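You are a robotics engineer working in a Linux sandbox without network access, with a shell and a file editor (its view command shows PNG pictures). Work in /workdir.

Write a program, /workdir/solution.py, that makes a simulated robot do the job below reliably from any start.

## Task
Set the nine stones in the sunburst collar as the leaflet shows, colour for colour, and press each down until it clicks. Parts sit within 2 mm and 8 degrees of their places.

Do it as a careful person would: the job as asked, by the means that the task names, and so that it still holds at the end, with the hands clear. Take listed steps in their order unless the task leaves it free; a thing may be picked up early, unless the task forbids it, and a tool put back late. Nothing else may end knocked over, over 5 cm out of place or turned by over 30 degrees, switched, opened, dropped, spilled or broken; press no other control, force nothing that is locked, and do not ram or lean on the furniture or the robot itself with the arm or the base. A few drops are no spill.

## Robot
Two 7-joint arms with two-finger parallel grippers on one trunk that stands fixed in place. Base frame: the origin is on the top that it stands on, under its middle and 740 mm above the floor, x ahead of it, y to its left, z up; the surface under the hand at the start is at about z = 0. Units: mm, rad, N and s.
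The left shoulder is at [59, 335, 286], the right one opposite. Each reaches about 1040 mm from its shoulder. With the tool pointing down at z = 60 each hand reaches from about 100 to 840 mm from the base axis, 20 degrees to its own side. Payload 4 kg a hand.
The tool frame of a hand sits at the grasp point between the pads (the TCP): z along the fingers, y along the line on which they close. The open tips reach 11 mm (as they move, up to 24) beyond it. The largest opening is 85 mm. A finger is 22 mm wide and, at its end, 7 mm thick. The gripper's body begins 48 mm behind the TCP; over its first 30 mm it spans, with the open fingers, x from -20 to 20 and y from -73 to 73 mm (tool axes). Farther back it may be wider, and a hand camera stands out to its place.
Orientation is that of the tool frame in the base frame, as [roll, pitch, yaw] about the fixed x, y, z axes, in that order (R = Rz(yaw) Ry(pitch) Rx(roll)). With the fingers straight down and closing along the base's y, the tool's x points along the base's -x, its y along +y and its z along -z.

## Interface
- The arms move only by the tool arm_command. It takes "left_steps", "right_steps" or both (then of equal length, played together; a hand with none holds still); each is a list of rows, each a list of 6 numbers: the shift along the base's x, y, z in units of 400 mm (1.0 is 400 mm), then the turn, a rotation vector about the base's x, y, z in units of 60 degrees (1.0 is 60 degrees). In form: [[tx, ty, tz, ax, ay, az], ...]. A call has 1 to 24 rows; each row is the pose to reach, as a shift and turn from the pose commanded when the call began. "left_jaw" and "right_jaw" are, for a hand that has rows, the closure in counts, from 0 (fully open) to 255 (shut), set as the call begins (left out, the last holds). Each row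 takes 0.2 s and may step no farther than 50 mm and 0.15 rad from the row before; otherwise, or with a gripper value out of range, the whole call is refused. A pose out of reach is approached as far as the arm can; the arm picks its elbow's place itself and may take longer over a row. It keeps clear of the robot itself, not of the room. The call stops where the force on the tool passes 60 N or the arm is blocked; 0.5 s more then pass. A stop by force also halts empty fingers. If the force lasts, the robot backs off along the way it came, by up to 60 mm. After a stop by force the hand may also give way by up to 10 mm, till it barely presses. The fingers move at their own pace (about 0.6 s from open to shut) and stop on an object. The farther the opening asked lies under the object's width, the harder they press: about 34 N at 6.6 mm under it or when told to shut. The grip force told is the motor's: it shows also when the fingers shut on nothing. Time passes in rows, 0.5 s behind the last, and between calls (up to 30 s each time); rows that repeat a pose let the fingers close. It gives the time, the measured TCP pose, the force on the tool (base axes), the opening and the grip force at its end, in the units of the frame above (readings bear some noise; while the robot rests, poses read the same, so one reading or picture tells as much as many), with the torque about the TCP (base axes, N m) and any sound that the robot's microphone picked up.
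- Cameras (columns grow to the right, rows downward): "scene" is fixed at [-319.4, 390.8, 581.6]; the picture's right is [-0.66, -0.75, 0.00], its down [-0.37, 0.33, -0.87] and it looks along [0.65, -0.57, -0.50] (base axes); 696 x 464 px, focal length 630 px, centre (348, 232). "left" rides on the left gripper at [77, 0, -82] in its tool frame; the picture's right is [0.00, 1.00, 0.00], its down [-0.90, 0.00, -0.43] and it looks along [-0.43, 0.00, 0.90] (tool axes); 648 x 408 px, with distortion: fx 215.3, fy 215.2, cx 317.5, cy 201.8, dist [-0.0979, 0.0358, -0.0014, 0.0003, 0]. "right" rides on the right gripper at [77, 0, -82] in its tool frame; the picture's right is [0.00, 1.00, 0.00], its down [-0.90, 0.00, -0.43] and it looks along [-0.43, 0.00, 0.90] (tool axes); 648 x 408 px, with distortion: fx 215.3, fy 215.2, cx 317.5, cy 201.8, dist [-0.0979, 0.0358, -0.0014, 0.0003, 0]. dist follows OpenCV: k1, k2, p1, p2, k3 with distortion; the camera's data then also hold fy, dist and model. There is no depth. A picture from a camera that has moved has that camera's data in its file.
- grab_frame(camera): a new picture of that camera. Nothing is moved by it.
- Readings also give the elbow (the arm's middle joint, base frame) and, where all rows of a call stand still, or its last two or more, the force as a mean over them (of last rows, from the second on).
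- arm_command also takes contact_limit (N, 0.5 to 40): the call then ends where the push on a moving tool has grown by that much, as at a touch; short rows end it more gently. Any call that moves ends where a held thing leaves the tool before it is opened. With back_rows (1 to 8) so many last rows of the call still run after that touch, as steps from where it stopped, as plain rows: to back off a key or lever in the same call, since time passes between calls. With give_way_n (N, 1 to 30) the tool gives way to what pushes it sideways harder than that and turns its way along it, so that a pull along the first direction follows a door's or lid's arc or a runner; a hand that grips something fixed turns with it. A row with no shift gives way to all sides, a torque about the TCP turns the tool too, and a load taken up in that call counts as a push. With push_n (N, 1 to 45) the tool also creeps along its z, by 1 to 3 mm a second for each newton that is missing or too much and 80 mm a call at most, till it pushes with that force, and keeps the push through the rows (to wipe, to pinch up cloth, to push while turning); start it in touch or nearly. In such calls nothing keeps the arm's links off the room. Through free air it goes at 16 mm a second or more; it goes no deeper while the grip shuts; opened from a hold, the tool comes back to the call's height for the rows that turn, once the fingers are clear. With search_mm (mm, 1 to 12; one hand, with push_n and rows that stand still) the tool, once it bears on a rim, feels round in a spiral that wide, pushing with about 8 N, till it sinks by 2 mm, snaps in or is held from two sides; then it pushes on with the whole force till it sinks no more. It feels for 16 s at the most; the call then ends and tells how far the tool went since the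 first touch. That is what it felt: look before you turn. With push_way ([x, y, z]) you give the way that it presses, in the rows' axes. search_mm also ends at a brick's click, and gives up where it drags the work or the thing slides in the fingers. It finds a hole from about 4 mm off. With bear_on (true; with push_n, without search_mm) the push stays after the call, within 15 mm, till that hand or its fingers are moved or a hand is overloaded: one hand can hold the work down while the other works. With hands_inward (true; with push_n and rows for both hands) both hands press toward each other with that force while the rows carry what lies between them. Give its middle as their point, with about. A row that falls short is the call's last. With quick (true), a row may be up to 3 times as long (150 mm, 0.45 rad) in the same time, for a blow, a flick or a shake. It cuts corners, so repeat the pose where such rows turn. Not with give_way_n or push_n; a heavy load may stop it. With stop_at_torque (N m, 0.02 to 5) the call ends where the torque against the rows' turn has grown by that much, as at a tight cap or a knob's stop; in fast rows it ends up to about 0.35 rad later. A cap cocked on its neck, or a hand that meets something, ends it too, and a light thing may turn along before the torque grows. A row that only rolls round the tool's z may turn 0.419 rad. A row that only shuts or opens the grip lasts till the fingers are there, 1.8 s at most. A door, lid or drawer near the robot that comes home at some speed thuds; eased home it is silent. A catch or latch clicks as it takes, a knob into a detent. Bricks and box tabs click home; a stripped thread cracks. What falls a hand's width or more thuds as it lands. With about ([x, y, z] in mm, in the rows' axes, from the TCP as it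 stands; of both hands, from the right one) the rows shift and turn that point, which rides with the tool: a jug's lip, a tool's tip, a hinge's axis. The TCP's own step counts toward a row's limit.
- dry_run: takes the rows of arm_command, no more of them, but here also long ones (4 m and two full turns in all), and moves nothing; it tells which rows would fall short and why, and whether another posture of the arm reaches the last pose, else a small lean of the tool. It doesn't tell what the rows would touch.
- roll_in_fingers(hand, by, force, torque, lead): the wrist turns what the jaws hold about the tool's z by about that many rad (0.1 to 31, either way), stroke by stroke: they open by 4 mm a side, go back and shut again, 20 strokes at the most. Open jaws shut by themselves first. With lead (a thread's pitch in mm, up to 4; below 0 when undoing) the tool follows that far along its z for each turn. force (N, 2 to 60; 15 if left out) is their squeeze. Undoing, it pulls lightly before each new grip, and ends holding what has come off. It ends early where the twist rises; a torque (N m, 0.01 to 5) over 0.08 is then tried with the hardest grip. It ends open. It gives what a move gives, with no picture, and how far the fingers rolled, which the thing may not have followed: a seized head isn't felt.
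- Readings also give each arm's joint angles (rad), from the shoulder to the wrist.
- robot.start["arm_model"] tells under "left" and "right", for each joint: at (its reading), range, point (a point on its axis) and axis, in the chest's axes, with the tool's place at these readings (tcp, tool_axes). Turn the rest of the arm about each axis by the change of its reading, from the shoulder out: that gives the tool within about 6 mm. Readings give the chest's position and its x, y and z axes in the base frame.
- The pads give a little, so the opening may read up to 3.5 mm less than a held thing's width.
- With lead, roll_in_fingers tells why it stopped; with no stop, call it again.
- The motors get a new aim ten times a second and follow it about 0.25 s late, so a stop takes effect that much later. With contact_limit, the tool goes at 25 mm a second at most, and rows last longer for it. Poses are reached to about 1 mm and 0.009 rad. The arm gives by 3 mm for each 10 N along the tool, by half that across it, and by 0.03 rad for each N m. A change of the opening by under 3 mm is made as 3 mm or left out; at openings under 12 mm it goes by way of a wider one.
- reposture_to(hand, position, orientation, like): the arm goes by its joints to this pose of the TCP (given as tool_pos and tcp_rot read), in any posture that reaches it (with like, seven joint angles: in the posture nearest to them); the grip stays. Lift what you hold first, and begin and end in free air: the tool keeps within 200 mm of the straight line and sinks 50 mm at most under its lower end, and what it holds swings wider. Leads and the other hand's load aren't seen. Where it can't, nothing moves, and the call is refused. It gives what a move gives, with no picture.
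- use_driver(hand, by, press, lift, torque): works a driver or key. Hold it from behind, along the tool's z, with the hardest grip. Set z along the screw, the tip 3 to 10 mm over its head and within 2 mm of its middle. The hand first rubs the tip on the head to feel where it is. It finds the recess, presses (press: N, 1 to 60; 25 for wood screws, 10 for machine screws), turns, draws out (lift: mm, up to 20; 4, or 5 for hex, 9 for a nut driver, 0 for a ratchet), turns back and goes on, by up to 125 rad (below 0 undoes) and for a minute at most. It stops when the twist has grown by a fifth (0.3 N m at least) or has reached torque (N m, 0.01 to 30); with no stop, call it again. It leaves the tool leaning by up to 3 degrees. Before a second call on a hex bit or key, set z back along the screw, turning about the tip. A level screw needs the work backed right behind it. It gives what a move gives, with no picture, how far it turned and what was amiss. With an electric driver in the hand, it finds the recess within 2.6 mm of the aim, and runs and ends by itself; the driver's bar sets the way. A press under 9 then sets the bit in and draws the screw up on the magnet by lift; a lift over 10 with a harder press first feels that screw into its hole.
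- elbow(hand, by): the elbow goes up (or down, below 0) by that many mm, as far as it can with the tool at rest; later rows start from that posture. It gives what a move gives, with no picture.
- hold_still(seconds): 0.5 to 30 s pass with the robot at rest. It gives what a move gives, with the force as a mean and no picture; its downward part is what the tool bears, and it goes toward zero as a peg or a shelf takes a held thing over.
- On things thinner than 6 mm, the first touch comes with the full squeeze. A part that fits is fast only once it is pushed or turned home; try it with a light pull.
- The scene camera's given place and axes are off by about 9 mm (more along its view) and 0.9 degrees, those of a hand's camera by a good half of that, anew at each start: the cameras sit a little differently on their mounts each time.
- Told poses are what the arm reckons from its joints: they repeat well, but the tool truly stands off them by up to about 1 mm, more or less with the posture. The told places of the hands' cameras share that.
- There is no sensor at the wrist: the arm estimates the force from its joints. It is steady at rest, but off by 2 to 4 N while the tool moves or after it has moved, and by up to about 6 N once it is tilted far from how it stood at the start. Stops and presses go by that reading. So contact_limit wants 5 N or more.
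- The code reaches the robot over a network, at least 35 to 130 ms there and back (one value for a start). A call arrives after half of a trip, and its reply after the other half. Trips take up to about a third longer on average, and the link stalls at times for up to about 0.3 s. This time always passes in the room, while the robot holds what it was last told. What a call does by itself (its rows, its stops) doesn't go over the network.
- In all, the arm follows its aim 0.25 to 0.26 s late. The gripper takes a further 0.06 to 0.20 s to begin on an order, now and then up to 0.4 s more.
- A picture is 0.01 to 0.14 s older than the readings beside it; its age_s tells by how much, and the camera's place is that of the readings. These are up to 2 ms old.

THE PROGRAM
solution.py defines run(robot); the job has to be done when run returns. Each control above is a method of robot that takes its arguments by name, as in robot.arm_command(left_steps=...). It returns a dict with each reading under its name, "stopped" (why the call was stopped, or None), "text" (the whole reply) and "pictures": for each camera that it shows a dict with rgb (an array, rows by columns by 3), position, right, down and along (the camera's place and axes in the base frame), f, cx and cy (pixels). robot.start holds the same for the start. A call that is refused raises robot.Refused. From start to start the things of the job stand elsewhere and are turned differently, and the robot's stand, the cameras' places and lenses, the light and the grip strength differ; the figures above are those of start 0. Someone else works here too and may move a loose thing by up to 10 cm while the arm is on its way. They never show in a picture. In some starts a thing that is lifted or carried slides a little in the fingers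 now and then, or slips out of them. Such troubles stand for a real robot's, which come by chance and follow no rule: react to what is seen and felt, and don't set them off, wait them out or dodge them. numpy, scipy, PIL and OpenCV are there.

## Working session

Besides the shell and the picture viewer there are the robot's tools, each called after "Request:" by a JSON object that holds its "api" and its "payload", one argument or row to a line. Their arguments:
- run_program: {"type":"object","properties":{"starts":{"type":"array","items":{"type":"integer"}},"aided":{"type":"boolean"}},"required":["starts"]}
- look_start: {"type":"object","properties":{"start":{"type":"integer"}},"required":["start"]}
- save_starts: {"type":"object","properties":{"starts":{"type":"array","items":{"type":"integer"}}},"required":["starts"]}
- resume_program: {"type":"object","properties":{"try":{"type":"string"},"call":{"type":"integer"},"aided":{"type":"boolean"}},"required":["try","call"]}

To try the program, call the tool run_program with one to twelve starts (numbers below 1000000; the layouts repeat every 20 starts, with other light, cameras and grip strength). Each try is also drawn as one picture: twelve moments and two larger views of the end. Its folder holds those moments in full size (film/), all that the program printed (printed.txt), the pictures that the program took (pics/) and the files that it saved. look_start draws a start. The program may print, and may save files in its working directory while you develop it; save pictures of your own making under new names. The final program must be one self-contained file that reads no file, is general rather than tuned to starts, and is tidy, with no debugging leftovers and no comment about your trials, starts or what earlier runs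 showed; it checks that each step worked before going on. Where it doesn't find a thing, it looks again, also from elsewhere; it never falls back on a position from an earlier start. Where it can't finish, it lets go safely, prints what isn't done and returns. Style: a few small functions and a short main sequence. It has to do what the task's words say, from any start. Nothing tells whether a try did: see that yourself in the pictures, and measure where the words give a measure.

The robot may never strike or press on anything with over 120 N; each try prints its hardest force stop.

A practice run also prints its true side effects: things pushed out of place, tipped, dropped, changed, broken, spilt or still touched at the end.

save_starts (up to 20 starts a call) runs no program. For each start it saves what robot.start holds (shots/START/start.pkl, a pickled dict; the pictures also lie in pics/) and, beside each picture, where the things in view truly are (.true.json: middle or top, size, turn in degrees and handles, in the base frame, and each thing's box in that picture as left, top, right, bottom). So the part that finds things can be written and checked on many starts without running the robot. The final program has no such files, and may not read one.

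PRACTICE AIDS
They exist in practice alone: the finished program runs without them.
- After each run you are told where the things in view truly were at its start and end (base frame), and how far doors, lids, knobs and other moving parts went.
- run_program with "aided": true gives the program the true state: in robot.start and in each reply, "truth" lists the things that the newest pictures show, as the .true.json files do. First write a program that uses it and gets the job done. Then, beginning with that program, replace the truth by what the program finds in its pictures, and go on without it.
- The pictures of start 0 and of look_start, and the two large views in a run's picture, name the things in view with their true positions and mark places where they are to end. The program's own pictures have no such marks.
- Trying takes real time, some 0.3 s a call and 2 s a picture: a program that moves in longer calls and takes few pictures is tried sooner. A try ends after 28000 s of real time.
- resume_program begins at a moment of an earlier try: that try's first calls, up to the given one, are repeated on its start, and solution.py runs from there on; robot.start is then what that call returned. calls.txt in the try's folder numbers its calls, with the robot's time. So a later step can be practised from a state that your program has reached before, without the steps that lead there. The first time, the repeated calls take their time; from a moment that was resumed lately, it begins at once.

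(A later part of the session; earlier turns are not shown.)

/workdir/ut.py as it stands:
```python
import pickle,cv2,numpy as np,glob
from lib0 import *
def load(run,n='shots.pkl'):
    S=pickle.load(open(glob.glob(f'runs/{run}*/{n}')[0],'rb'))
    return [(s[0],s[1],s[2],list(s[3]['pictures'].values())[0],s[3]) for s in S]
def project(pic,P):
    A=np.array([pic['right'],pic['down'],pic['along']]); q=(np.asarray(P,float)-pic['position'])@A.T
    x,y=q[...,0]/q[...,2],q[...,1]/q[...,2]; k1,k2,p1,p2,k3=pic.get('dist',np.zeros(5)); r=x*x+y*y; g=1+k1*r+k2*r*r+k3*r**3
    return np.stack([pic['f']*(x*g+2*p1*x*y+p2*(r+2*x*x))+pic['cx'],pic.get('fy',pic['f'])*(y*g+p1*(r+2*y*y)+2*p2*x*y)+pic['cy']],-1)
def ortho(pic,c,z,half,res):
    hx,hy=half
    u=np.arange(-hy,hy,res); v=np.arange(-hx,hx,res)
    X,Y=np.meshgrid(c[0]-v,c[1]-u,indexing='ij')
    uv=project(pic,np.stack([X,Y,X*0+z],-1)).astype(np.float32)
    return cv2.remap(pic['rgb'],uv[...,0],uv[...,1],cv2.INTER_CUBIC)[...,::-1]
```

View /workdir/v/a.png

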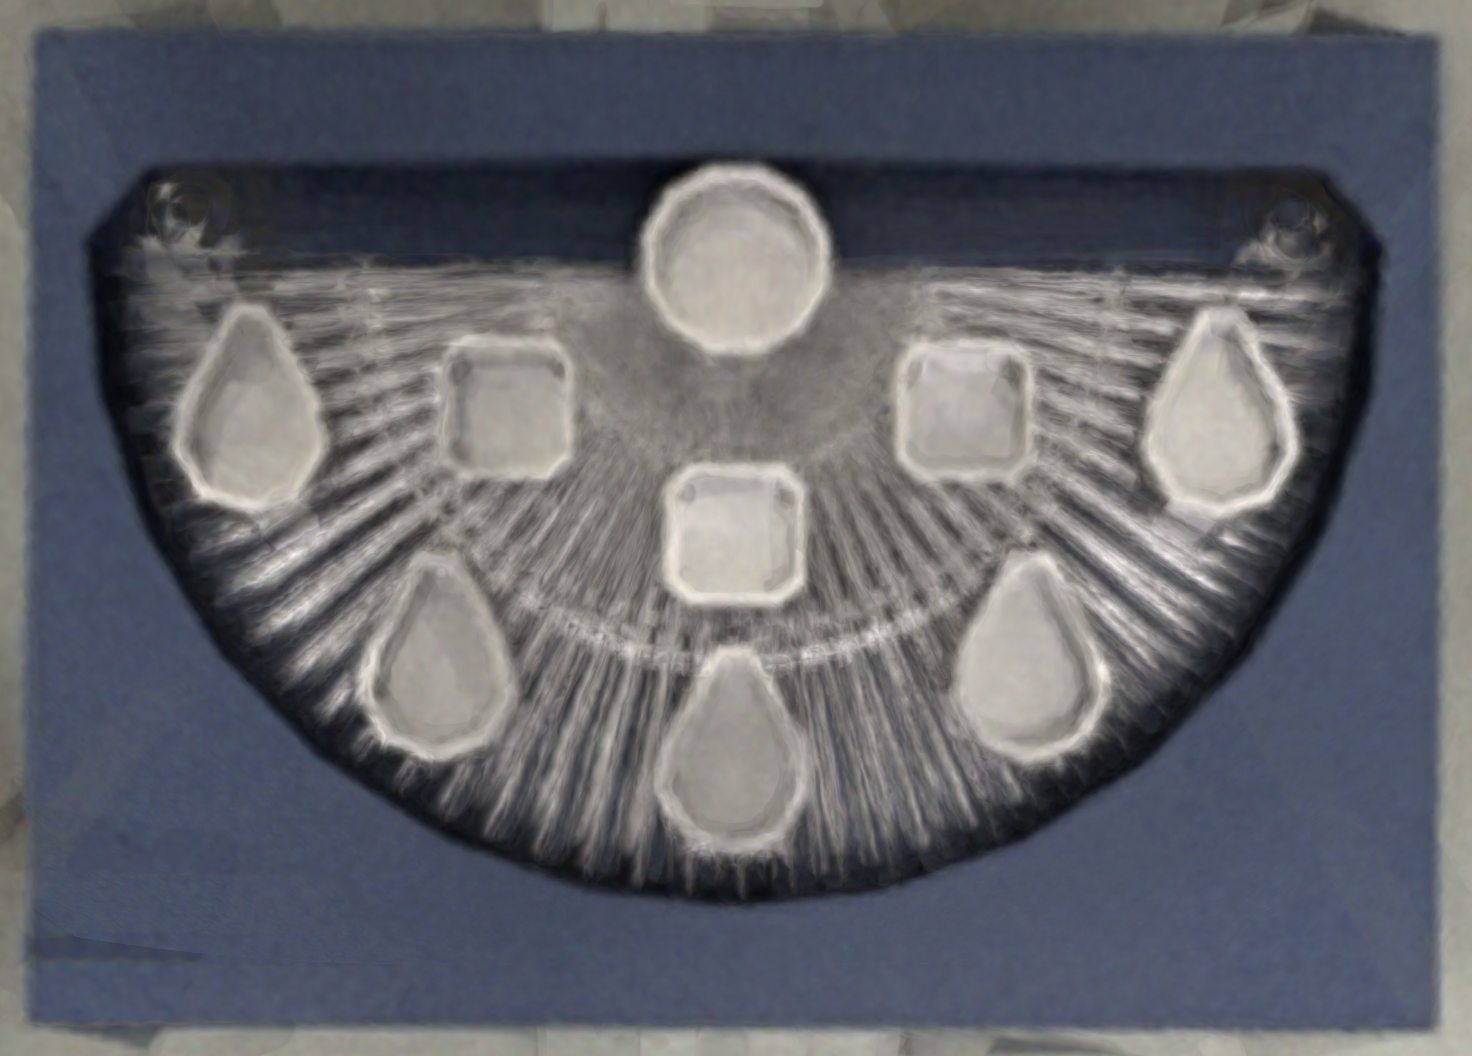

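View /workdir/v/b.png

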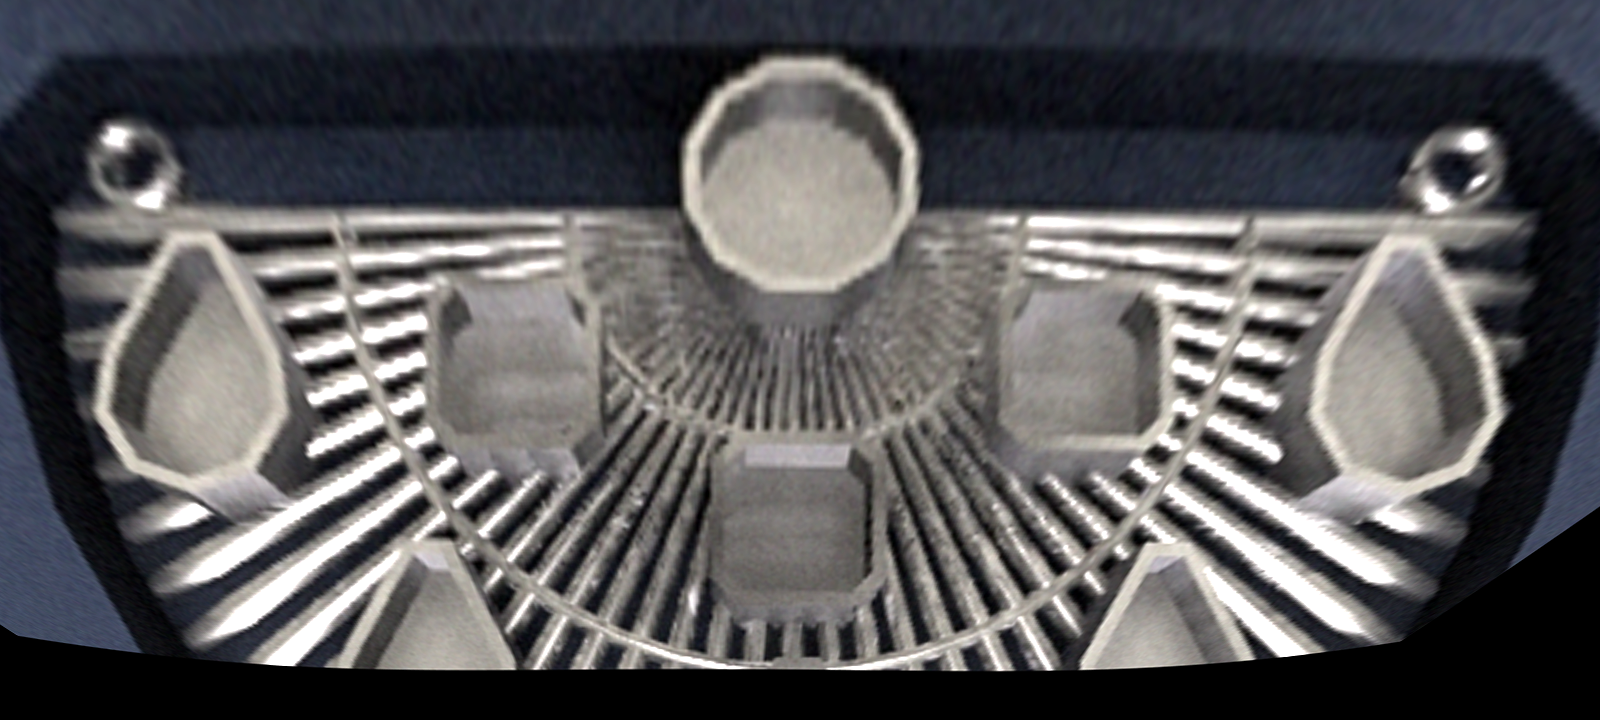

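```bash
cd /workdir; cat > lib0.py <<'E'
import numpy as np, pickle
from scipy.spatial.transform import Rotation as Rot
DOWN=np.diag([-1.,1,-1])
def pose(r,h): return np.array(r[h+'_tool_pos'],float), Rot.from_euler('xyz',r[h+'_tcp_rot']).as_matrix()
def ori(yaw=0,pitch=0): return Rot.from_euler('z',yaw,degrees=True).as_matrix()@Rot.from_euler('y',pitch,degrees=True).as_matrix()@DOWN
def extra(r): return [l for l in r['text'].split('\n') if not l.startswith(('t:','left_','right_','chest','truth')) and 'joints allow' not in l]
class Bot:
    def __init__(s,robot): s.r=robot; s.last=robot.start; s.shots=[]; s.cmd={h:pose(s.last,h) for h in ('left','right')}
    def move(s,h,p,R,jaw=None,step=40,hold=0,**kw):
        p0,R0=s.cmd[h]; p=np.array(p,float)
        d=p-p0; w=Rot.from_matrix(R@R0.T).as_rotvec()
        n=int(max(1,np.ceil(np.linalg.norm(d)/step),np.ceil(np.linalg.norm(w)/0.14)))
        rows=[list(np.r_[d/400,w/(np.pi/3)]*min(1,(i+1)/n)) for i in range(n+hold)]
        a={h+'_steps':rows}
        if jaw is not None: a[h+'_jaw']=int(jaw)
        s.last=s.r.arm_command(**a,**kw)
        q,Q=pose(s.last,h)
        s.cmd[h]=(p,R)
        if s.last['stopped'] and np.linalg.norm(d)>0: s.cmd[h]=(p0+d*((q-p0)@d)/(d@d),R)
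        if 'push_n' in kw: s.cmd[h]=(q,R)
        print('move',h,np.round(p,1),'at',q,'err',np.round(q-p,2),np.round(Rot.from_matrix(Q@R.T).as_rotvec(),3),'w',s.last[h+'_gripper_width'],s.last[h+'_grip_force'],'F',s.last[h+'_contact_force'],'t',s.last['t'],[e[:200] for e in extra(s.last)])
        return s.last
    def shot(s,h,tag=''):
        r=s.r.grab_frame(camera=h)
        s.shots.append((tag,h,{k:v for k,v in s.last.items() if k!='pictures'},r))
        return r
    def truth(s,h,near):
        r=s.shot(h); 
        print([(t['name'],t['centre'],t['yaw'],t['tilt'],t['foot_top_z']) for t in r.get('truth',[]) if np.linalg.norm(np.array(t['centre'][:2])-near[:2])<25])
    def save(s,n='shots.pkl'): pickle.dump(s.shots,open(n,'wb'))
E
cat lib0.py > solution.py; cat >> solution.py <<'E'
def run(robot):
    b=Bot(robot); h='right'
    b.move('left',[350,420,250],ori())
    R=ori(-25)
    b.move(h,[296,-271,70],R,jaw=165); b.shot(h,'pre')
    for i in range(8): b.move(h,[296+.2*i,-271,70],R)
    for i in range(8): b.move(h,[296+1.4-.2*i,-271+.2*i,70],R)
    b.move(h,[296,-271,32.5],R); b.shot(h,'at')
    b.move(h,[296,-271,32.5],R,jaw=255,hold=3); b.shot(h,'grip')
    b.move(h,[296,-271,70],R); b.truth(h,[296,-271])
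    R=ori(0); s=np.array([344.9-18.6,-56-28.6,0])
    b.move(h,s+[0,0,70],R); b.truth(h,s)
    for o in [(3,0),(0,3),(-2,0),(0,-2),(1.3,0),(0,1.3),(-.7,0),(0,0)]:
        b.move(h,s+[*o,62],R)
        b.move(h,s+[*o,50],R,contact_limit=6,step=1); b.truth(h,s)
        b.move(h,s+[*o,62],R)
    b.move(h,s+[0,0,50],R,contact_limit=25,step=1); b.truth(h,s)
    b.move(h,b.cmd[h][0],R,jaw=190,hold=3); b.truth(h,s)
    b.move(h,s+[0,0,80],R); b.truth(h,s)
    b.save()
E
```

```text
(no output)
```

Request:
{"api": "run_program", "payload": {
  "starts": [0],
  "aided": true
}}

```text
start 0: the program ran to its end; ended at 62 s after 65 calls; force stops 0; side effects: none; picture: runs/005_start0/film.png
truly, at the start (base frame, mm): round stone middle [365.0, 140.0, 10.0], turned -96.0 degrees; square stone middle [296.0, -271.0, 10.0], turned -115.0 degrees; square stone middle [272.0, 104.0, 10.0], turned -39.0 degrees; square stone middle [196.0, -275.0, 10.0], turned -79.0 degrees; drop stone middle [195.0, -226.0, 10.0], turned -104.0 degrees; drop stone middle [302.0, 169.0, 10.0], turned -73.0 degrees; drop stone middle [245.0, -221.0, 10.0], turned -59.0 degrees; drop stone middle [247.0, -272.0, 10.0], turned -64.0 degrees; drop stone middle [255.0, 152.0, 10.0], turned -48.0 degrees; spare stone middle [319.0, 122.0, 10.0], turned -84.0 degrees; stone tray middle [310.0, 145.0, 5.0], turned -69.0 degrees; collar leaflet middle [590.0, -22.0, 133.0], turned -80.0 degrees; sunburst collar middle [311.0, -55.0, 27.0], turned -90.0 degrees; spare stone middle [297.0, -220.0, 10.0], turned -68.0 degrees; stone tray middle [245.0, -248.0, 5.0], turned -88.0 degrees; spare bead middle [365.0, -381.0, 11.0], turned -90.0 degrees
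truly, at the end (base frame, mm): round stone middle [365.0, 140.0, 10.0], turned -96.0 degrees; square stone middle [327.0, -84.0, 34.0], turned -90.0 degrees; square stone middle [272.0, 104.0, 10.0], turned -39.0 degrees; square stone middle [196.0, -275.0, 10.0], turned -79.0 degrees; drop stone middle [195.0, -226.0, 10.0], turned -104.0 degrees; drop stone middle [302.0, 169.0, 10.0], turned -73.0 degrees; drop stone middle [245.0, -221.0, 10.0], turned -59.0 degrees; drop stone middle [247.0, -272.0, 10.0], turned -64.0 degrees; drop stone middle [255.0, 152.0, 10.0], turned -48.0 degrees; sunburst collar middle [312.0, -55.0, 27.0], turned -90.0 degrees; spare stone middle [297.0, -220.0, 10.0], turned -68.0 degrees; stone tray middle [245.0, -248.0, 5.0], turned -88.0 degrees; spare stone middle [319.0, 122.0, 10.0], turned -84.0 degrees; stone tray middle [310.0, 145.0, 5.0], turned -69.0 degrees; collar leaflet middle [590.0, -22.0, 133.0], turned -80.0 degrees; ribbed bead middle [315.0, -381.0, 8.0], turned -90.0 degrees
6.6 -82.9  62.2] err [0.3 0.4 0.2] [ 0.002 -0.003 -0.004] w 14.0 33.9 F [-0.9, 1.4, 1.8] t 44.1 []
move right [326.3 -83.3  50. ] at [326.4 -83.1  58.1] err [0.1 0.2 8.1] [ 0.002 -0.002 -0.004] w 14.0 33.2 F [-0.9, 2.1, 2.1] t 46.2 ["stopped in row 7 (right hand): the force on the tool changed by as much as was asked; the commanded pose now lies on the row's line, as far along as the tool got"]
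[('square stone', [327.0, -83.0, 36.0], -90.0, 0, [30.0, 42.0])]
move right [326.3 -83.3  62. ] at [326.3 -83.4  61.6] err [ 0.  -0.1 -0.4] [ 0.002 -0.003 -0.004] w 14.0 34.6 F [-0.5, 1.7, 0.7] t 47.1 []
move right [325.6 -84.6  62. ] at [325.1 -84.5  62.1] err [-0.5  0.1  0.1] [ 0.004 -0.003 -0.004] w 14.0 33.7 F [-0.8, 2.3, 0.4] t 47.9 []
move right [325.6 -84.6  50. ] at [325.3 -83.8  55.9] err [-0.3  0.8  5.9] [ 0.002 -0.002 -0.004] w 14.0 33.8 F [-0.6, 2.3, 1.0] t 50.4 ["stopped in row 9 (right hand): the force on the tool changed by as much as was asked; the commanded pose now lies on the row's line, as far along as the tool got"]
[('square stone', [326.0, -84.0, 34.0], -90.0, 0, [28.0, 40.0])]
move right [325.6 -84.6  62. ] at [325.1 -84.6  61.4] err [-0.5  0.  -0.6] [ 0.002 -0.003 -0.002] w 14.0 33.9 F [-1.2, 2.3, 0.7] t 51.4 []
move right [326.3 -84.6  62. ] at [326.  -85.   61.5] err [-0.3 -0.4 -0.5] [ 0.002 -0.003 -0.004] w 14.0 33.8 F [-1.5, 2.7, 0.8] t 52.2 []
move right [326.3 -84.6  50. ] at [326.4 -84.6  55.8] err [0.1 0.  5.8] [ 0.002 -0.002 -0.004] w 14.0 33.9 F [-2.1, 2.4, 2.4] t 54.6 ["stopped in row 9 (right hand): the force on the tool changed by as much as was asked; the commanded pose now lies on the row's line, as far along as the tool got"]
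[('square stone', [327.0, -84.0, 34.0], -90.0, 0, [28.0, 40.0])]
move right [326.3 -84.6  62. ] at [326.  -84.8  61.8] err [-0.3 -0.2 -0.2] [ 0.002 -0.003 -0.002] w 14.0 33.8 F [-1.9, 3.3, 1.8] t 55.5 []
move right [326.3 -84.6  50. ] at [326.2 -84.2  55.6] err [-0.1  0.4  5.6] [ 0.002 -0.003 -0.004] w 14.0 33.2 F [-2.8, 1.1, 15.4] t 58.5 []
[('square stone', [327.0, -84.0, 34.0], -90.0, 0, [27.0, 40.0])]
move right [326.3 -84.6  50. ] at [326.2 -84.2  55.9] err [-0.1  0.4  5.9] [ 0.002 -0.002 -0.004] w 21.8 0.1 F [-1.3, 2.9, 2.2] t 60.9 []
[('square stone', [327.0, -84.0, 34.0], -90.0, 0, [28.0, 40.0])]
move right [326.3 -84.6  80. ] at [326.6 -84.7  80.5] err [ 0.3 -0.1  0.5] [-0.002 -0.002  0.   ] w 21.8 0.0 F [-0.1, 1.6, 2.0] t 62.0 []
[('square stone', [327.0, -84.0, 34.0], -90.0, 0, [28.0, 40.0])]
```

```bash
cd /workdir; cat runs/005*/printed.txt | sed 's/the force on the tool changed by as much as was asked; the commanded pose now lies on the row.s line, as far along as the tool got//; s/move right//'
```

```text
move left [350. 420. 250.] at [350.5 420.2 249.9] err [ 0.5  0.2 -0.1] [-0.006 -0.003 -0.004] w 85.0 0.1 F [-0.2, -0.9, 0.3] t 2.4 []
 [ 296. -271.   70.] at [ 295.5 -271.5   70.2] err [-0.5 -0.5  0.2] [-0.003  0.002  0.002] w 30.4 0.0 F [-0.1, 1.3, 0.9] t 4.8 []
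 [ 296. -271.   70.] at [ 295.9 -271.4   70.3] err [-0.1 -0.4  0.3] [-0.003  0.002  0.002] w 30.4 0.0 F [-0.5, 2.1, 0.6] t 5.8 []
 [ 296.2 -271.    70. ] at [ 295.9 -271.4   70.3] err [-0.3 -0.4  0.3] [-0.003  0.002  0.002] w 30.4 0.0 F [-0.5, 2.0, 0.7] t 6.6 []
 [ 296.4 -271.    70. ] at [ 295.9 -271.4   70.3] err [-0.5 -0.4  0.3] [-0.003  0.002  0.002] w 30.4 0.1 F [-0.4, 2.0, 0.7] t 7.4 []
 [ 296.6 -271.    70. ] at [ 295.9 -271.4   70.3] err [-0.7 -0.4  0.3] [-0.003  0.002  0.002] w 30.4 0.1 F [-0.5, 2.1, 0.6] t 8.2 []
 [ 296.8 -271.    70. ] at [ 296.7 -270.3   70.2] err [-0.1  0.7  0.2] [-0.003  0.002  0.002] w 30.4 0.1 F [-0.9, 1.5, 0.9] t 9.0 []
 [ 297. -271.   70.] at [ 296.6 -270.4   70.1] err [-0.4  0.6  0.1] [-0.003  0.002  0.002] w 30.4 0.0 F [-0.8, 1.6, 1.0] t 9.8 []
 [ 297.2 -271.    70. ] at [ 297.7 -271.2   70.1] err [ 0.5 -0.2  0.1] [-0.003  0.002  0.002] w 30.4 0.0 F [-0.8, 1.8, 1.5] t 10.6 []
 [ 297.4 -271.    70. ] at [ 297.6 -271.2   70.1] err [ 0.2 -0.2  0.1] [-0.003  0.002  0.002] w 30.4 0.0 F [-0.8, 1.7, 1.4] t 11.4 []
 [ 297.4 -271.    70. ] at [ 297.6 -271.2   70.1] err [ 0.2 -0.2  0.1] [-0.003  0.002  0.002] w 30.4 0.0 F [-0.7, 1.7, 1.5] t 12.2 []
 [ 297.2 -270.8   70. ] at [ 297.6 -271.2   70.1] err [ 0.4 -0.4  0.1] [-0.003  0.002  0.002] w 30.4 0.1 F [-0.7, 1.8, 1.4] t 13.0 []
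 [ 297.  -270.6   70. ] at [ 296.5 -270.4   70.2] err [-0.5  0.2  0.2] [-0.003  0.002  0.002] w 30.4 0.1 F [-0.4, 2.1, 1.2] t 13.8 []
 [ 296.8 -270.4   70. ] at [ 296.6 -270.4   70.2] err [-0.2  0.   0.2] [-0.003  0.002  0.002] w 30.4 0.1 F [-0.4, 2.1, 1.2] t 14.7 []
 [ 296.6 -270.2   70. ] at [ 296.5 -270.4   70.2] err [-0.1 -0.2  0.2] [-0.003  0.002  0.002] w 30.4 0.0 F [-0.4, 2.2, 1.2] t 15.5 []
 [ 296.4 -270.    70. ] at [ 296.6 -270.4   70.2] err [ 0.2 -0.4  0.2] [-0.003  0.002  0.002] w 30.4 0.0 F [-0.4, 2.1, 1.2] t 16.3 []
 [ 296.2 -269.8   70. ] at [ 295.8 -269.9   70.2] err [-0.4 -0.1  0.2] [-0.003  0.002  0.002] w 30.4 0.1 F [-0.4, 2.0, 1.3] t 17.1 []
 [ 296.  -269.6   70. ] at [ 295.9 -269.9   70.2] err [-0.1 -0.3  0.2] [-0.003  0.002  0.002] w 30.4 0.1 F [-0.5, 2.0, 1.3] t 17.9 []
 [ 296.  -271.    32.5] at [ 295.  -271.1   32.5] err [-1.  -0.1  0. ] [-0.002  0.003  0.002] w 30.4 0.1 F [-0.2, 1.5, 1.5] t 18.9 []
 [ 296.  -271.    32.5] at [ 294.8 -271.1   32.3] err [-1.2 -0.1 -0.2] [-0.002  0.003  0.002] w 14.0 34.1 F [-0.2, 1.7, 1.6] t 20.6 []
 [ 296. -271.   70.] at [ 296.  -270.9   70.7] err [0.  0.1 0.7] [ 0.001 -0.    -0.   ] w 14.0 10.0 F [-3.1, 2.1, 2.1] t 21.6 []
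[('square stone', [297.0, -271.0, 48.0], -115.0, 0, [42.0, 54.0])]
 [326.3 -84.6  70. ] at [325.9 -84.2  70.1] err [-0.4  0.4  0.1] [ 0.002 -0.003 -0.002] w 14.0 33.4 F [-0.5, 1.9, 1.0] t 23.5 []
[('square stone', [327.0, -84.0, 48.0], -90.0, 0, [42.0, 54.0])]
 [329.3 -84.6  62. ] at [328.5 -84.4  61.9] err [-0.8  0.2 -0.1] [ 0.002 -0.002 -0.004] w 14.0 34.0 F [-1.5, 1.1, 0.9] t 24.4 []
 [329.3 -84.6  50. ] at [329.1 -84.6  58.3] err [-0.2  0.   8.3] [ 0.004 -0.003 -0.004] w 14.0 33.6 F [-1.5, 1.8, 1.0] t 26.5 ["stopped in row 7 (right hand): "]
[('square stone', [330.0, -84.0, 36.0], -90.0, 0, [30.0, 42.0])]
 [329.3 -84.6  62. ] at [328.7 -85.1  61.9] err [-0.6 -0.5 -0.1] [ 0.002 -0.003 -0.004] w 14.0 33.5 F [-2.0, 1.3, 0.9] t 27.4 []
 [326.3 -81.6  62. ] at [326.1 -81.4  62. ] err [-0.2  0.2  0. ] [ 0.002 -0.003 -0.004] w 14.0 33.9 F [-0.9, 1.5, 0.4] t 28.2 []
 [326.3 -81.6  50. ] at [326.4 -81.4  58.4] err [0.1 0.2 8.4] [ 0.002 -0.002 -0.004] w 14.0 34.0 F [-1.2, 1.9, 0.3] t 30.4 ["stopped in row 8 (right hand): "]
[('square stone', [327.0, -81.0, 36.0], -90.0, 0, [30.0, 42.0])]
 [326.3 -81.6  62. ] at [326.2 -81.9  62.2] err [-0.1 -0.3  0.2] [ 0.002 -0.003 -0.004] w 14.0 34.4 F [-1.4, 1.0, -1.0] t 31.4 []
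 [324.3 -84.6  62. ] at [324.4 -84.   61.7] err [ 0.1  0.6 -0.3] [ 0.004 -0.003 -0.004] w 14.0 33.9 F [-1.5, 1.2, -0.7] t 32.2 []
 [324.3 -84.6  50. ] at [324.2 -84.3  56. ] err [-0.1  0.3  6. ] [ 0.002 -0.003 -0.004] w 14.0 33.9 F [-0.6, 0.3, 0.6] t 34.7 ["stopped in row 10 (right hand): "]
[('square stone', [325.0, -84.0, 34.0], -90.0, 0, [28.0, 40.0])]
 [324.3 -84.6  62. ] at [324.1 -84.6  61.7] err [-0.2  0.  -0.3] [ 0.002 -0.002 -0.004] w 14.0 34.1 F [-0.8, 0.9, 0.6] t 35.6 []
 [326.3 -86.6  62. ] at [326.5 -86.2  62. ] err [0.2 0.4 0. ] [ 0.002 -0.002 -0.004] w 14.0 33.8 F [-1.9, 0.7, 1.0] t 36.4 []
 [326.3 -86.6  50. ] at [326.  -86.6  58.2] err [-0.3  0.   8.2] [ 0.002 -0.002 -0.004] w 14.0 33.6 F [-2.1, 0.8, 1.4] t 38.4 ["stopped in row 7 (right hand): "]
[('square stone', [327.0, -86.0, 36.0], -90.0, 0, [30.0, 42.0])]
 [326.3 -86.6  62. ] at [325.9 -86.9  61.8] err [-0.4 -0.3 -0.2] [ 0.002 -0.003 -0.004] w 14.0 33.9 F [-2.0, 1.3, 1.6] t 39.3 []
 [327.6 -84.6  62. ] at [327.4 -85.1  61.9] err [-0.2 -0.5 -0.1] [ 0.002 -0.002 -0.004] w 14.0 34.3 F [-2.1, 0.4, 2.2] t 40.1 []
 [327.6 -84.6  50. ] at [327.9 -84.6  58. ] err [0.3 0.  8. ] [ 0.004 -0.003 -0.004] w 14.0 33.8 F [-2.2, 1.4, 2.2] t 42.3 ["stopped in row 8 (right hand): "]
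[('square stone', [329.0, -84.0, 36.0], -90.0, 0, [30.0, 42.0])]
 [327.6 -84.6  62. ] at [327.3 -85.2  62.2] err [-0.3 -0.6  0.2] [ 0.002 -0.003 -0.004] w 14.0 33.6 F [-1.9, 1.8, 1.4] t 43.3 []
 [326.3 -83.3  62. ] at [326.6 -82.9  62.2] err [0.3 0.4 0.2] [ 0.002 -0.003 -0.004] w 14.0 33.9 F [-0.9, 1.4, 1.8] t 44.1 []
 [326.3 -83.3  50. ] at [326.4 -83.1  58.1] err [0.1 0.2 8.1] [ 0.002 -0.002 -0.004] w 14.0 33.2 F [-0.9, 2.1, 2.1] t 46.2 ["stopped in row 7 (right hand): "]
[('square stone', [327.0, -83.0, 36.0], -90.0, 0, [30.0, 42.0])]
 [326.3 -83.3  62. ] at [326.3 -83.4  61.6] err [ 0.  -0.1 -0.4] [ 0.002 -0.003 -0.004] w 14.0 34.6 F [-0.5, 1.7, 0.7] t 47.1 []
 [325.6 -84.6  62. ] at [325.1 -84.5  62.1] err [-0.5  0.1  0.1] [ 0.004 -0.003 -0.004] w 14.0 33.7 F [-0.8, 2.3, 0.4] t 47.9 []
 [325.6 -84.6  50. ] at [325.3 -83.8  55.9] err [-0.3  0.8  5.9] [ 0.002 -0.002 -0.004] w 14.0 33.8 F [-0.6, 2.3, 1.0] t 50.4 ["stopped in row 9 (right hand): "]
[('square stone', [326.0, -84.0, 34.0], -90.0, 0, [28.0, 40.0])]
 [325.6 -84.6  62. ] at [325.1 -84.6  61.4] err [-0.5  0.  -0.6] [ 0.002 -0.003 -0.002] w 14.0 33.9 F [-1.2, 2.3, 0.7] t 51.4 []
 [326.3 -84.6  62. ] at [326.  -85.   61.5] err [-0.3 -0.4 -0.5] [ 0.002 -0.003 -0.004] w 14.0 33.8 F [-1.5, 2.7, 0.8] t 52.2 []
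 [326.3 -84.6  50. ] at [326.4 -84.6  55.8] err [0.1 0.  5.8] [ 0.002 -0.002 -0.004] w 14.0 33.9 F [-2.1, 2.4, 2.4] t 54.6 ["stopped in row 9 (right hand): "]
[('square stone', [327.0, -84.0, 34.0], -90.0, 0, [28.0, 40.0])]
 [326.3 -84.6  62. ] at [326.  -84.8  61.8] err [-0.3 -0.2 -0.2] [ 0.002 -0.003 -0.002] w 14.0 33.8 F [-1.9, 3.3, 1.8] t 55.5 []
 [326.3 -84.6  50. ] at [326.2 -84.2  55.6] err [-0.1  0.4  5.6] [ 0.002 -0.003 -0.004] w 14.0 33.2 F [-2.8, 1.1, 15.4] t 58.5 []
[('square stone', [327.0, -84.0, 34.0], -90.0, 0, [27.0, 40.0])]
 [326.3 -84.6  50. ] at [326.2 -84.2  55.9] err [-0.1  0.4  5.9] [ 0.002 -0.002 -0.004] w 21.8 0.1 F [-1.3, 2.9, 2.2] t 60.9 []
[('square stone', [327.0, -84.0, 34.0], -90.0, 0, [28.0, 40.0])]
 [326.3 -84.6  80. ] at [326.6 -84.7  80.5] err [ 0.3 -0.1  0.5] [-0.002 -0.002  0.   ] w 21.8 0.0 F [-0.1, 1.6, 2.0] t 62.0 []
[('square stone', [327.0, -84.0, 34.0], -90.0, 0, [28.0, 40.0])]
```

```bash
cd /workdir; tail -9 runs/005*/calls.txt; cat lib0.py > solution.py; cat >> solution.py <<'E'
def run(robot):
    b=Bot(robot); h='right'
    R=ori(0); s=np.array([344.9-18.6,-56-28.6,0])
    print(robot.start['right_tool_pos'],robot.start['right_gripper_width'])
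    for f in (12,16,20,24,28,32,38):
        b.move(h,b.cmd[h][0],R,push_n=f,hold=5); b.truth(h,s)
    b.move(h,b.cmd[h][0],R,jaw=190,hold=3); b.truth(h,s)
    b.move(h,s+[0,0,80],R); b.truth(h,s)
    b.save()
E
```

```text
57 54.6 s arm_command
58 54.7 s grab_frame
59 55.5 s arm_command
60 58.5 s arm_command
61 58.6 s grab_frame
62 60.9 s arm_command
63 61.0 s grab_frame
64 62.0 s arm_command
65 62.1 s grab_frame
```

Request:
{"api": "resume_program", "payload": {
  "try": "005_start0",
  "call": 61,
  "aided": true
}}

```text
start 0: the program ran to its end; ended at 76 s after 18 calls; force stops 0; side effects: none; picture: runs/006_start0/film.png
truly, at the start (base frame, mm): round stone middle [365.0, 140.0, 10.0], turned -96.0 degrees; square stone middle [296.0, -271.0, 10.0], turned -115.0 degrees; square stone middle [272.0, 104.0, 10.0], turned -39.0 degrees; square stone middle [196.0, -275.0, 10.0], turned -79.0 degrees; drop stone middle [195.0, -226.0, 10.0], turned -104.0 degrees; drop stone middle [302.0, 169.0, 10.0], turned -73.0 degrees; drop stone middle [245.0, -221.0, 10.0], turned -59.0 degrees; drop stone middle [247.0, -272.0, 10.0], turned -64.0 degrees; drop stone middle [255.0, 152.0, 10.0], turned -48.0 degrees; spare stone middle [319.0, 122.0, 10.0], turned -84.0 degrees; stone tray middle [310.0, 145.0, 5.0], turned -69.0 degrees; collar leaflet middle [590.0, -22.0, 133.0], turned -80.0 degrees; sunburst collar middle [311.0, -55.0, 27.0], turned -90.0 degrees; spare stone middle [297.0, -220.0, 10.0], turned -68.0 degrees; stone tray middle [245.0, -248.0, 5.0], turned -88.0 degrees; spare bead middle [365.0, -381.0, 11.0], turned -90.0 degrees
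truly, at the end (base frame, mm): round stone middle [365.0, 140.0, 10.0], turned -96.0 degrees; square stone middle [327.0, -84.0, 33.0], turned -89.0 degrees; square stone middle [272.0, 104.0, 10.0], turned -39.0 degrees; square stone middle [196.0, -275.0, 10.0], turned -79.0 degrees; drop stone middle [195.0, -226.0, 10.0], turned -104.0 degrees; drop stone middle [302.0, 169.0, 10.0], turned -73.0 degrees; drop stone middle [245.0, -221.0, 10.0], turned -59.0 degrees; drop stone middle [247.0, -272.0, 10.0], turned -64.0 degrees; drop stone middle [255.0, 152.0, 10.0], turned -48.0 degrees; sunburst collar middle [312.0, -55.0, 27.0], turned -90.0 degrees; spare stone middle [297.0, -220.0, 10.0], turned -68.0 degrees; stone tray middle [245.0, -248.0, 5.0], turned -88.0 degrees; spare stone middle [319.0, 122.0, 10.0], turned -84.0 degrees; stone tray middle [310.0, 145.0, 5.0], turned -69.0 degrees; collar leaflet middle [590.0, -22.0, 133.0], turned -80.0 degrees; ribbed bead middle [315.0, -381.0, 8.0], turned -90.0 degrees
[326.2, -84.4, 55.7] 14.0
move right [326.2 -84.4  55.7] at [326.2 -84.2  55.8] err [0.  0.2 0.1] [-0.004 -0.002  0.006] w 14.0 33.9 F [-1.5, 2.6, 12.2] t 60.4 []
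[('square stone', [327.0, -84.0, 34.0], -90.0, 0, [27.0, 40.0])]
move right [326.2 -84.2  55.8] at [326.2 -84.2  55.6] err [ 0.   0.  -0.2] [-0.004 -0.002  0.006] w 14.0 33.9 F [-2.3, 1.8, 17.2] t 62.4 []
[('square stone', [327.0, -84.0, 33.0], -90.0, 0, [27.0, 40.0])]
move right [326.2 -84.2  55.6] at [326.1 -84.   54.7] err [-0.1  0.2 -0.9] [-0.006 -0.     0.006] w 14.0 33.7 F [-3.7, 0.1, 21.0] t 64.3 ['heard: snap']
[('square stone', [327.0, -84.0, 33.0], -90.0, 0, [26.0, 39.0])]
move right [326.1 -84.   54.7] at [326.2 -83.9  54.6] err [ 0.1  0.1 -0.1] [-0.006 -0.002  0.006] w 14.0 33.4 F [-4.2, -0.2, 23.4] t 66.2 []
[('square stone', [327.0, -84.0, 33.0], -90.0, 0, [26.0, 39.0])]
move right [326.2 -83.9  54.6] at [326.2 -83.9  54.5] err [ 0.   0.  -0.1] [-0.006 -0.002  0.007] w 14.0 33.2 F [-4.9, -1.0, 28.1] t 68.3 []
[('square stone', [327.0, -84.0, 33.0], -90.0, 0, [26.0, 39.0])]
move right [326.2 -83.9  54.5] at [326.3 -83.9  53.7] err [ 0.1  0.  -0.8] [-0.004 -0.004  0.007] w 14.0 33.8 F [-5.0, -1.3, 33.0] t 70.3 []
[('square stone', [327.0, -84.0, 33.0], -90.0, 0, [26.0, 39.0])]
move right [326.3 -83.9  53.7] at [326.3 -83.9  53.7] err [0. 0. 0.] [-0.004 -0.005  0.008] w 14.0 34.0 F [-5.7, -2.1, 38.1] t 72.2 []
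[('square stone', [327.0, -84.0, 33.0], -90.0, 0, [26.0, 39.0])]
move right [326.3 -83.9  53.7] at [326.1 -84.   53.7] err [-0.2 -0.1  0. ] [-0.002 -0.003  0.009] w 21.8 0.1 F [-1.0, 1.8, 2.2] t 74.8 []
[('square stone', [327.0, -84.0, 33.0], -89.0, 0, [27.0, 39.0])]
move right [326.3 -84.6  80. ] at [325.8 -86.1  66.4] err [ -0.5  -1.5 -13.6] [-0.002  0.007 -0.001] w 21.8 0.1 F [0.3, 1.4, 1.8] t 75.8 []
[('square stone', [327.0, -84.0, 33.0], -89.0, 0, [27.0, 39.0])]
```

```bash
cd /workdir; cat runs/006*/printed.txt | head -8
```

```text
[326.2, -84.4, 55.7] 14.0
move right [326.2 -84.4  55.7] at [326.2 -84.2  55.8] err [0.  0.2 0.1] [-0.004 -0.002  0.006] w 14.0 33.9 F [-1.5, 2.6, 12.2] t 60.4 []
[('square stone', [327.0, -84.0, 34.0], -90.0, 0, [27.0, 40.0])]
move right [326.2 -84.2  55.8] at [326.2 -84.2  55.6] err [ 0.   0.  -0.2] [-0.004 -0.002  0.006] w 14.0 33.9 F [-2.3, 1.8, 17.2] t 62.4 []
[('square stone', [327.0, -84.0, 33.0], -90.0, 0, [27.0, 40.0])]
move right [326.2 -84.2  55.6] at [326.1 -84.   54.7] err [-0.1  0.2 -0.9] [-0.006 -0.     0.006] w 14.0 33.7 F [-3.7, 0.1, 21.0] t 64.3 ['heard: snap']
[('square stone', [327.0, -84.0, 33.0], -90.0, 0, [26.0, 39.0])]
move right [326.1 -84.   54.7] at [326.2 -83.9  54.6] err [ 0.1  0.1 -0.1] [-0.006 -0.002  0.006] w 14.0 33.4 F [-4.2, -0.2, 23.4] t 66.2 []
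```

```bash
cd /workdir; python3 - <<'E'
from ut import *
S=load('005')
ims=[cv2.resize(s[3]['rgb'][170:310,237:377,::-1],None,fx=3.5,fy=3.5,interpolation=cv2.INTER_CUBIC) for s in S]
ims=[np.clip(i*1.5,0,255).astype(np.uint8) for i in ims]
cv2.imwrite('v/a.png',np.vstack([np.hstack([ims[i] for i in r]) for r in ((1,2,3),(4,13,15))]))
E
```

```text
(no output)
```

View /workdir/v/a.png

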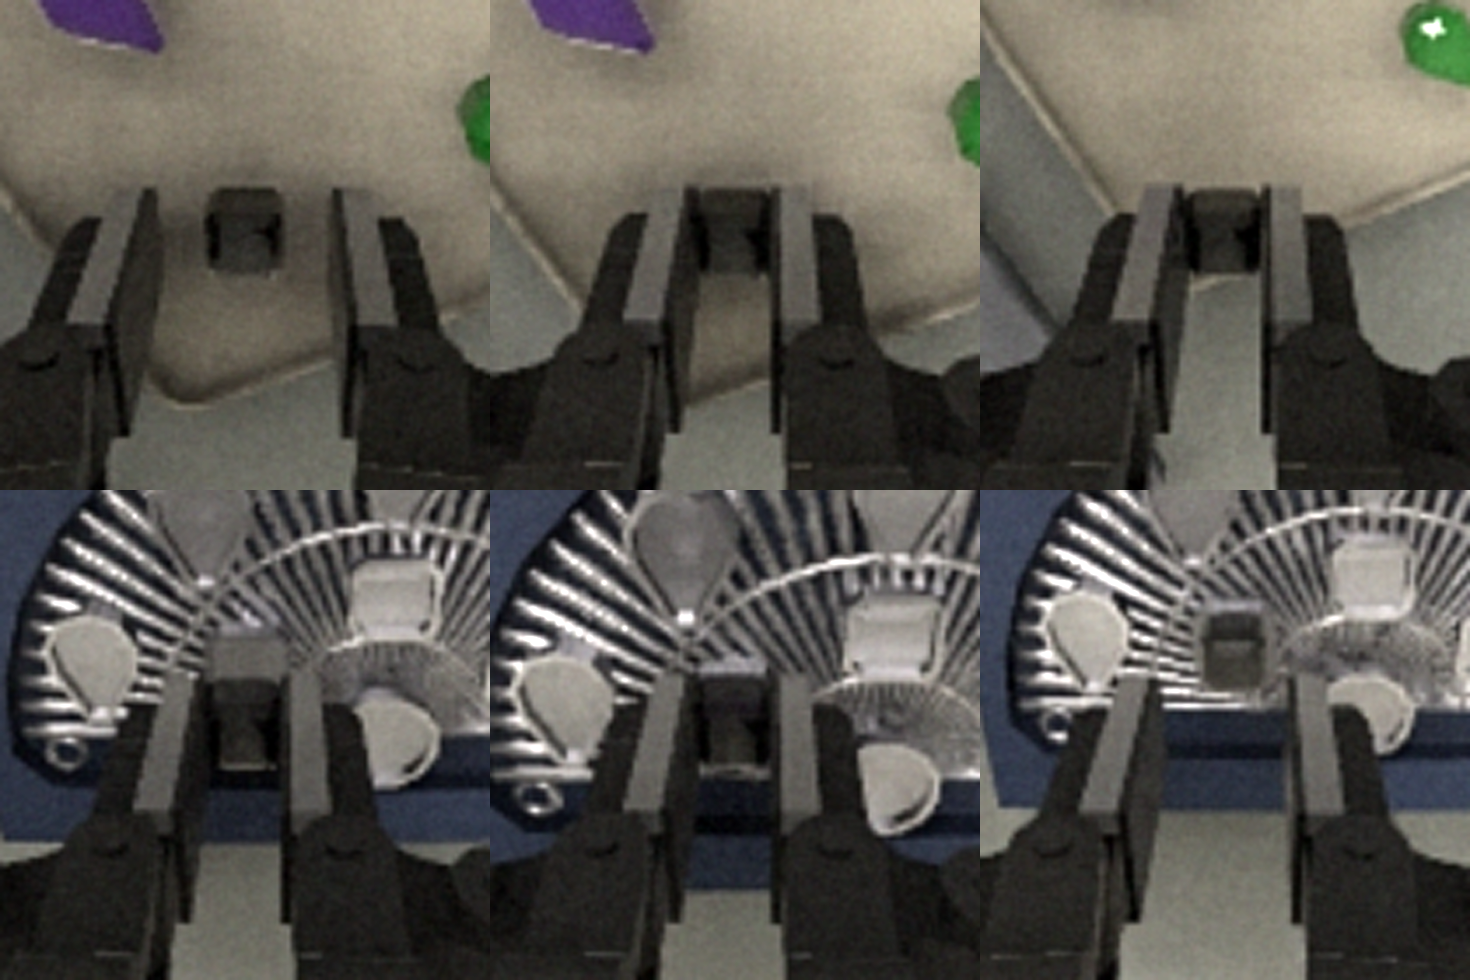

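```bash
cd /workdir; python3 - <<'E'
import json,cv2,numpy as np
im=np.full((900,1400,3),255,np.uint8)
def P(x,y): return (int(700-y*1.2),int(800-x*1.2))
for s in range(20):
    th={}
    for c in ['scene','left','right']:
        for t in json.load(open(f'shots/{s}/pics/000_{c}.true.json'))['things']:
            th[(t['name'],tuple(t['centre']))]=t
    print(s,[int(t['yaw']+90) for t in th.values() if t['name']=='drop stone'], [int(t['yaw']+90) for t in th.values() if t['name']=='square stone'])
    for t in th.values():
        x,y,_=t['centre']; a=np.radians(t['yaw']+90)
        if t['name'] in('drop stone','square stone','round stone'):
            cv2.circle(im,P(x,y),4,{'d':(200,100,0),'s':(0,0,0),'r':(0,0,255)}[t['name'][0]],-1)
            if t['name'][0]=='d': cv2.line(im,P(x,y),P(x-77*np.cos(a),y-77*np.sin(a)),(255,200,150))
        elif 'leaflet' in t['name']:
            u=np.array([np.cos(a),np.sin(a)]);v=np.array([-u[1],u[0]]); c=np.array([x,y])-u*t['size'][1]/2
            cv2.line(im,P(*(c+v*t['size'][0]/2)),P(*(c-v*t['size'][0]/2)),(0,150,0))
for c in ((60,330),(60,-330),(0,0)): cv2.circle(im,P(*c),int(46*1.2),(0,0,0)); 
for c in ((60,330),(60,-330)): cv2.circle(im,P(*c),int(230*1.2),(0,0,255))
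cv2.imwrite('v/a.png',im)
E
```

```text
0 [-14, 17, 31, 26, 42] [-25, 51, 11]
1 [-28, -14, 17, 12, 11] [-39, 20, -3]
2 [-5, -16, 39, 35, 9] [-16, 18, 20]
3 [-15, 6, 29, 25, 30] [-26, 40, 10]
4 [-9, -4, 35, 30, 20] [-21, 30, 16]
5 [-12, 6, 32, 28, 31] [-23, 40, 13]
6 [-17, 10, 28, 23, 34] [-28, 44, 8]
7 [-34, -3, 10, 6, 21] [-45, 31, -9]
8 [-13, -8, 31, 27, 17] [-24, 26, 12]
9 [-19, -29, 26, 21, -4] [-30, 5, 6]
10 [-14, 8, 30, 26, 32] [-25, 42, 11]
11 [-9, 28, 35, 31, 53] [-20, 62, 16]
12 [-19, 24, 25, 21, 48] [-30, 58, 6]
13 [-13, 8, 32, 27, 32] [-24, 41, 12]
14 [-15, 33, 29, 25, 58] [-26, 67, 10]
15 [-13, -1, 31, 27, 23] [-24, 32, 12]
16 [-12, -9, 32, 27, 16] [-24, 25, 13]
17 [-18, 16, 27, 22, 40] [-29, 50, 7]
18 [-10, -9, 34, 30, 16] [-21, 25, 15]
19 [-23, -14, 22, 17, 11] [-34, 20, 3]
```

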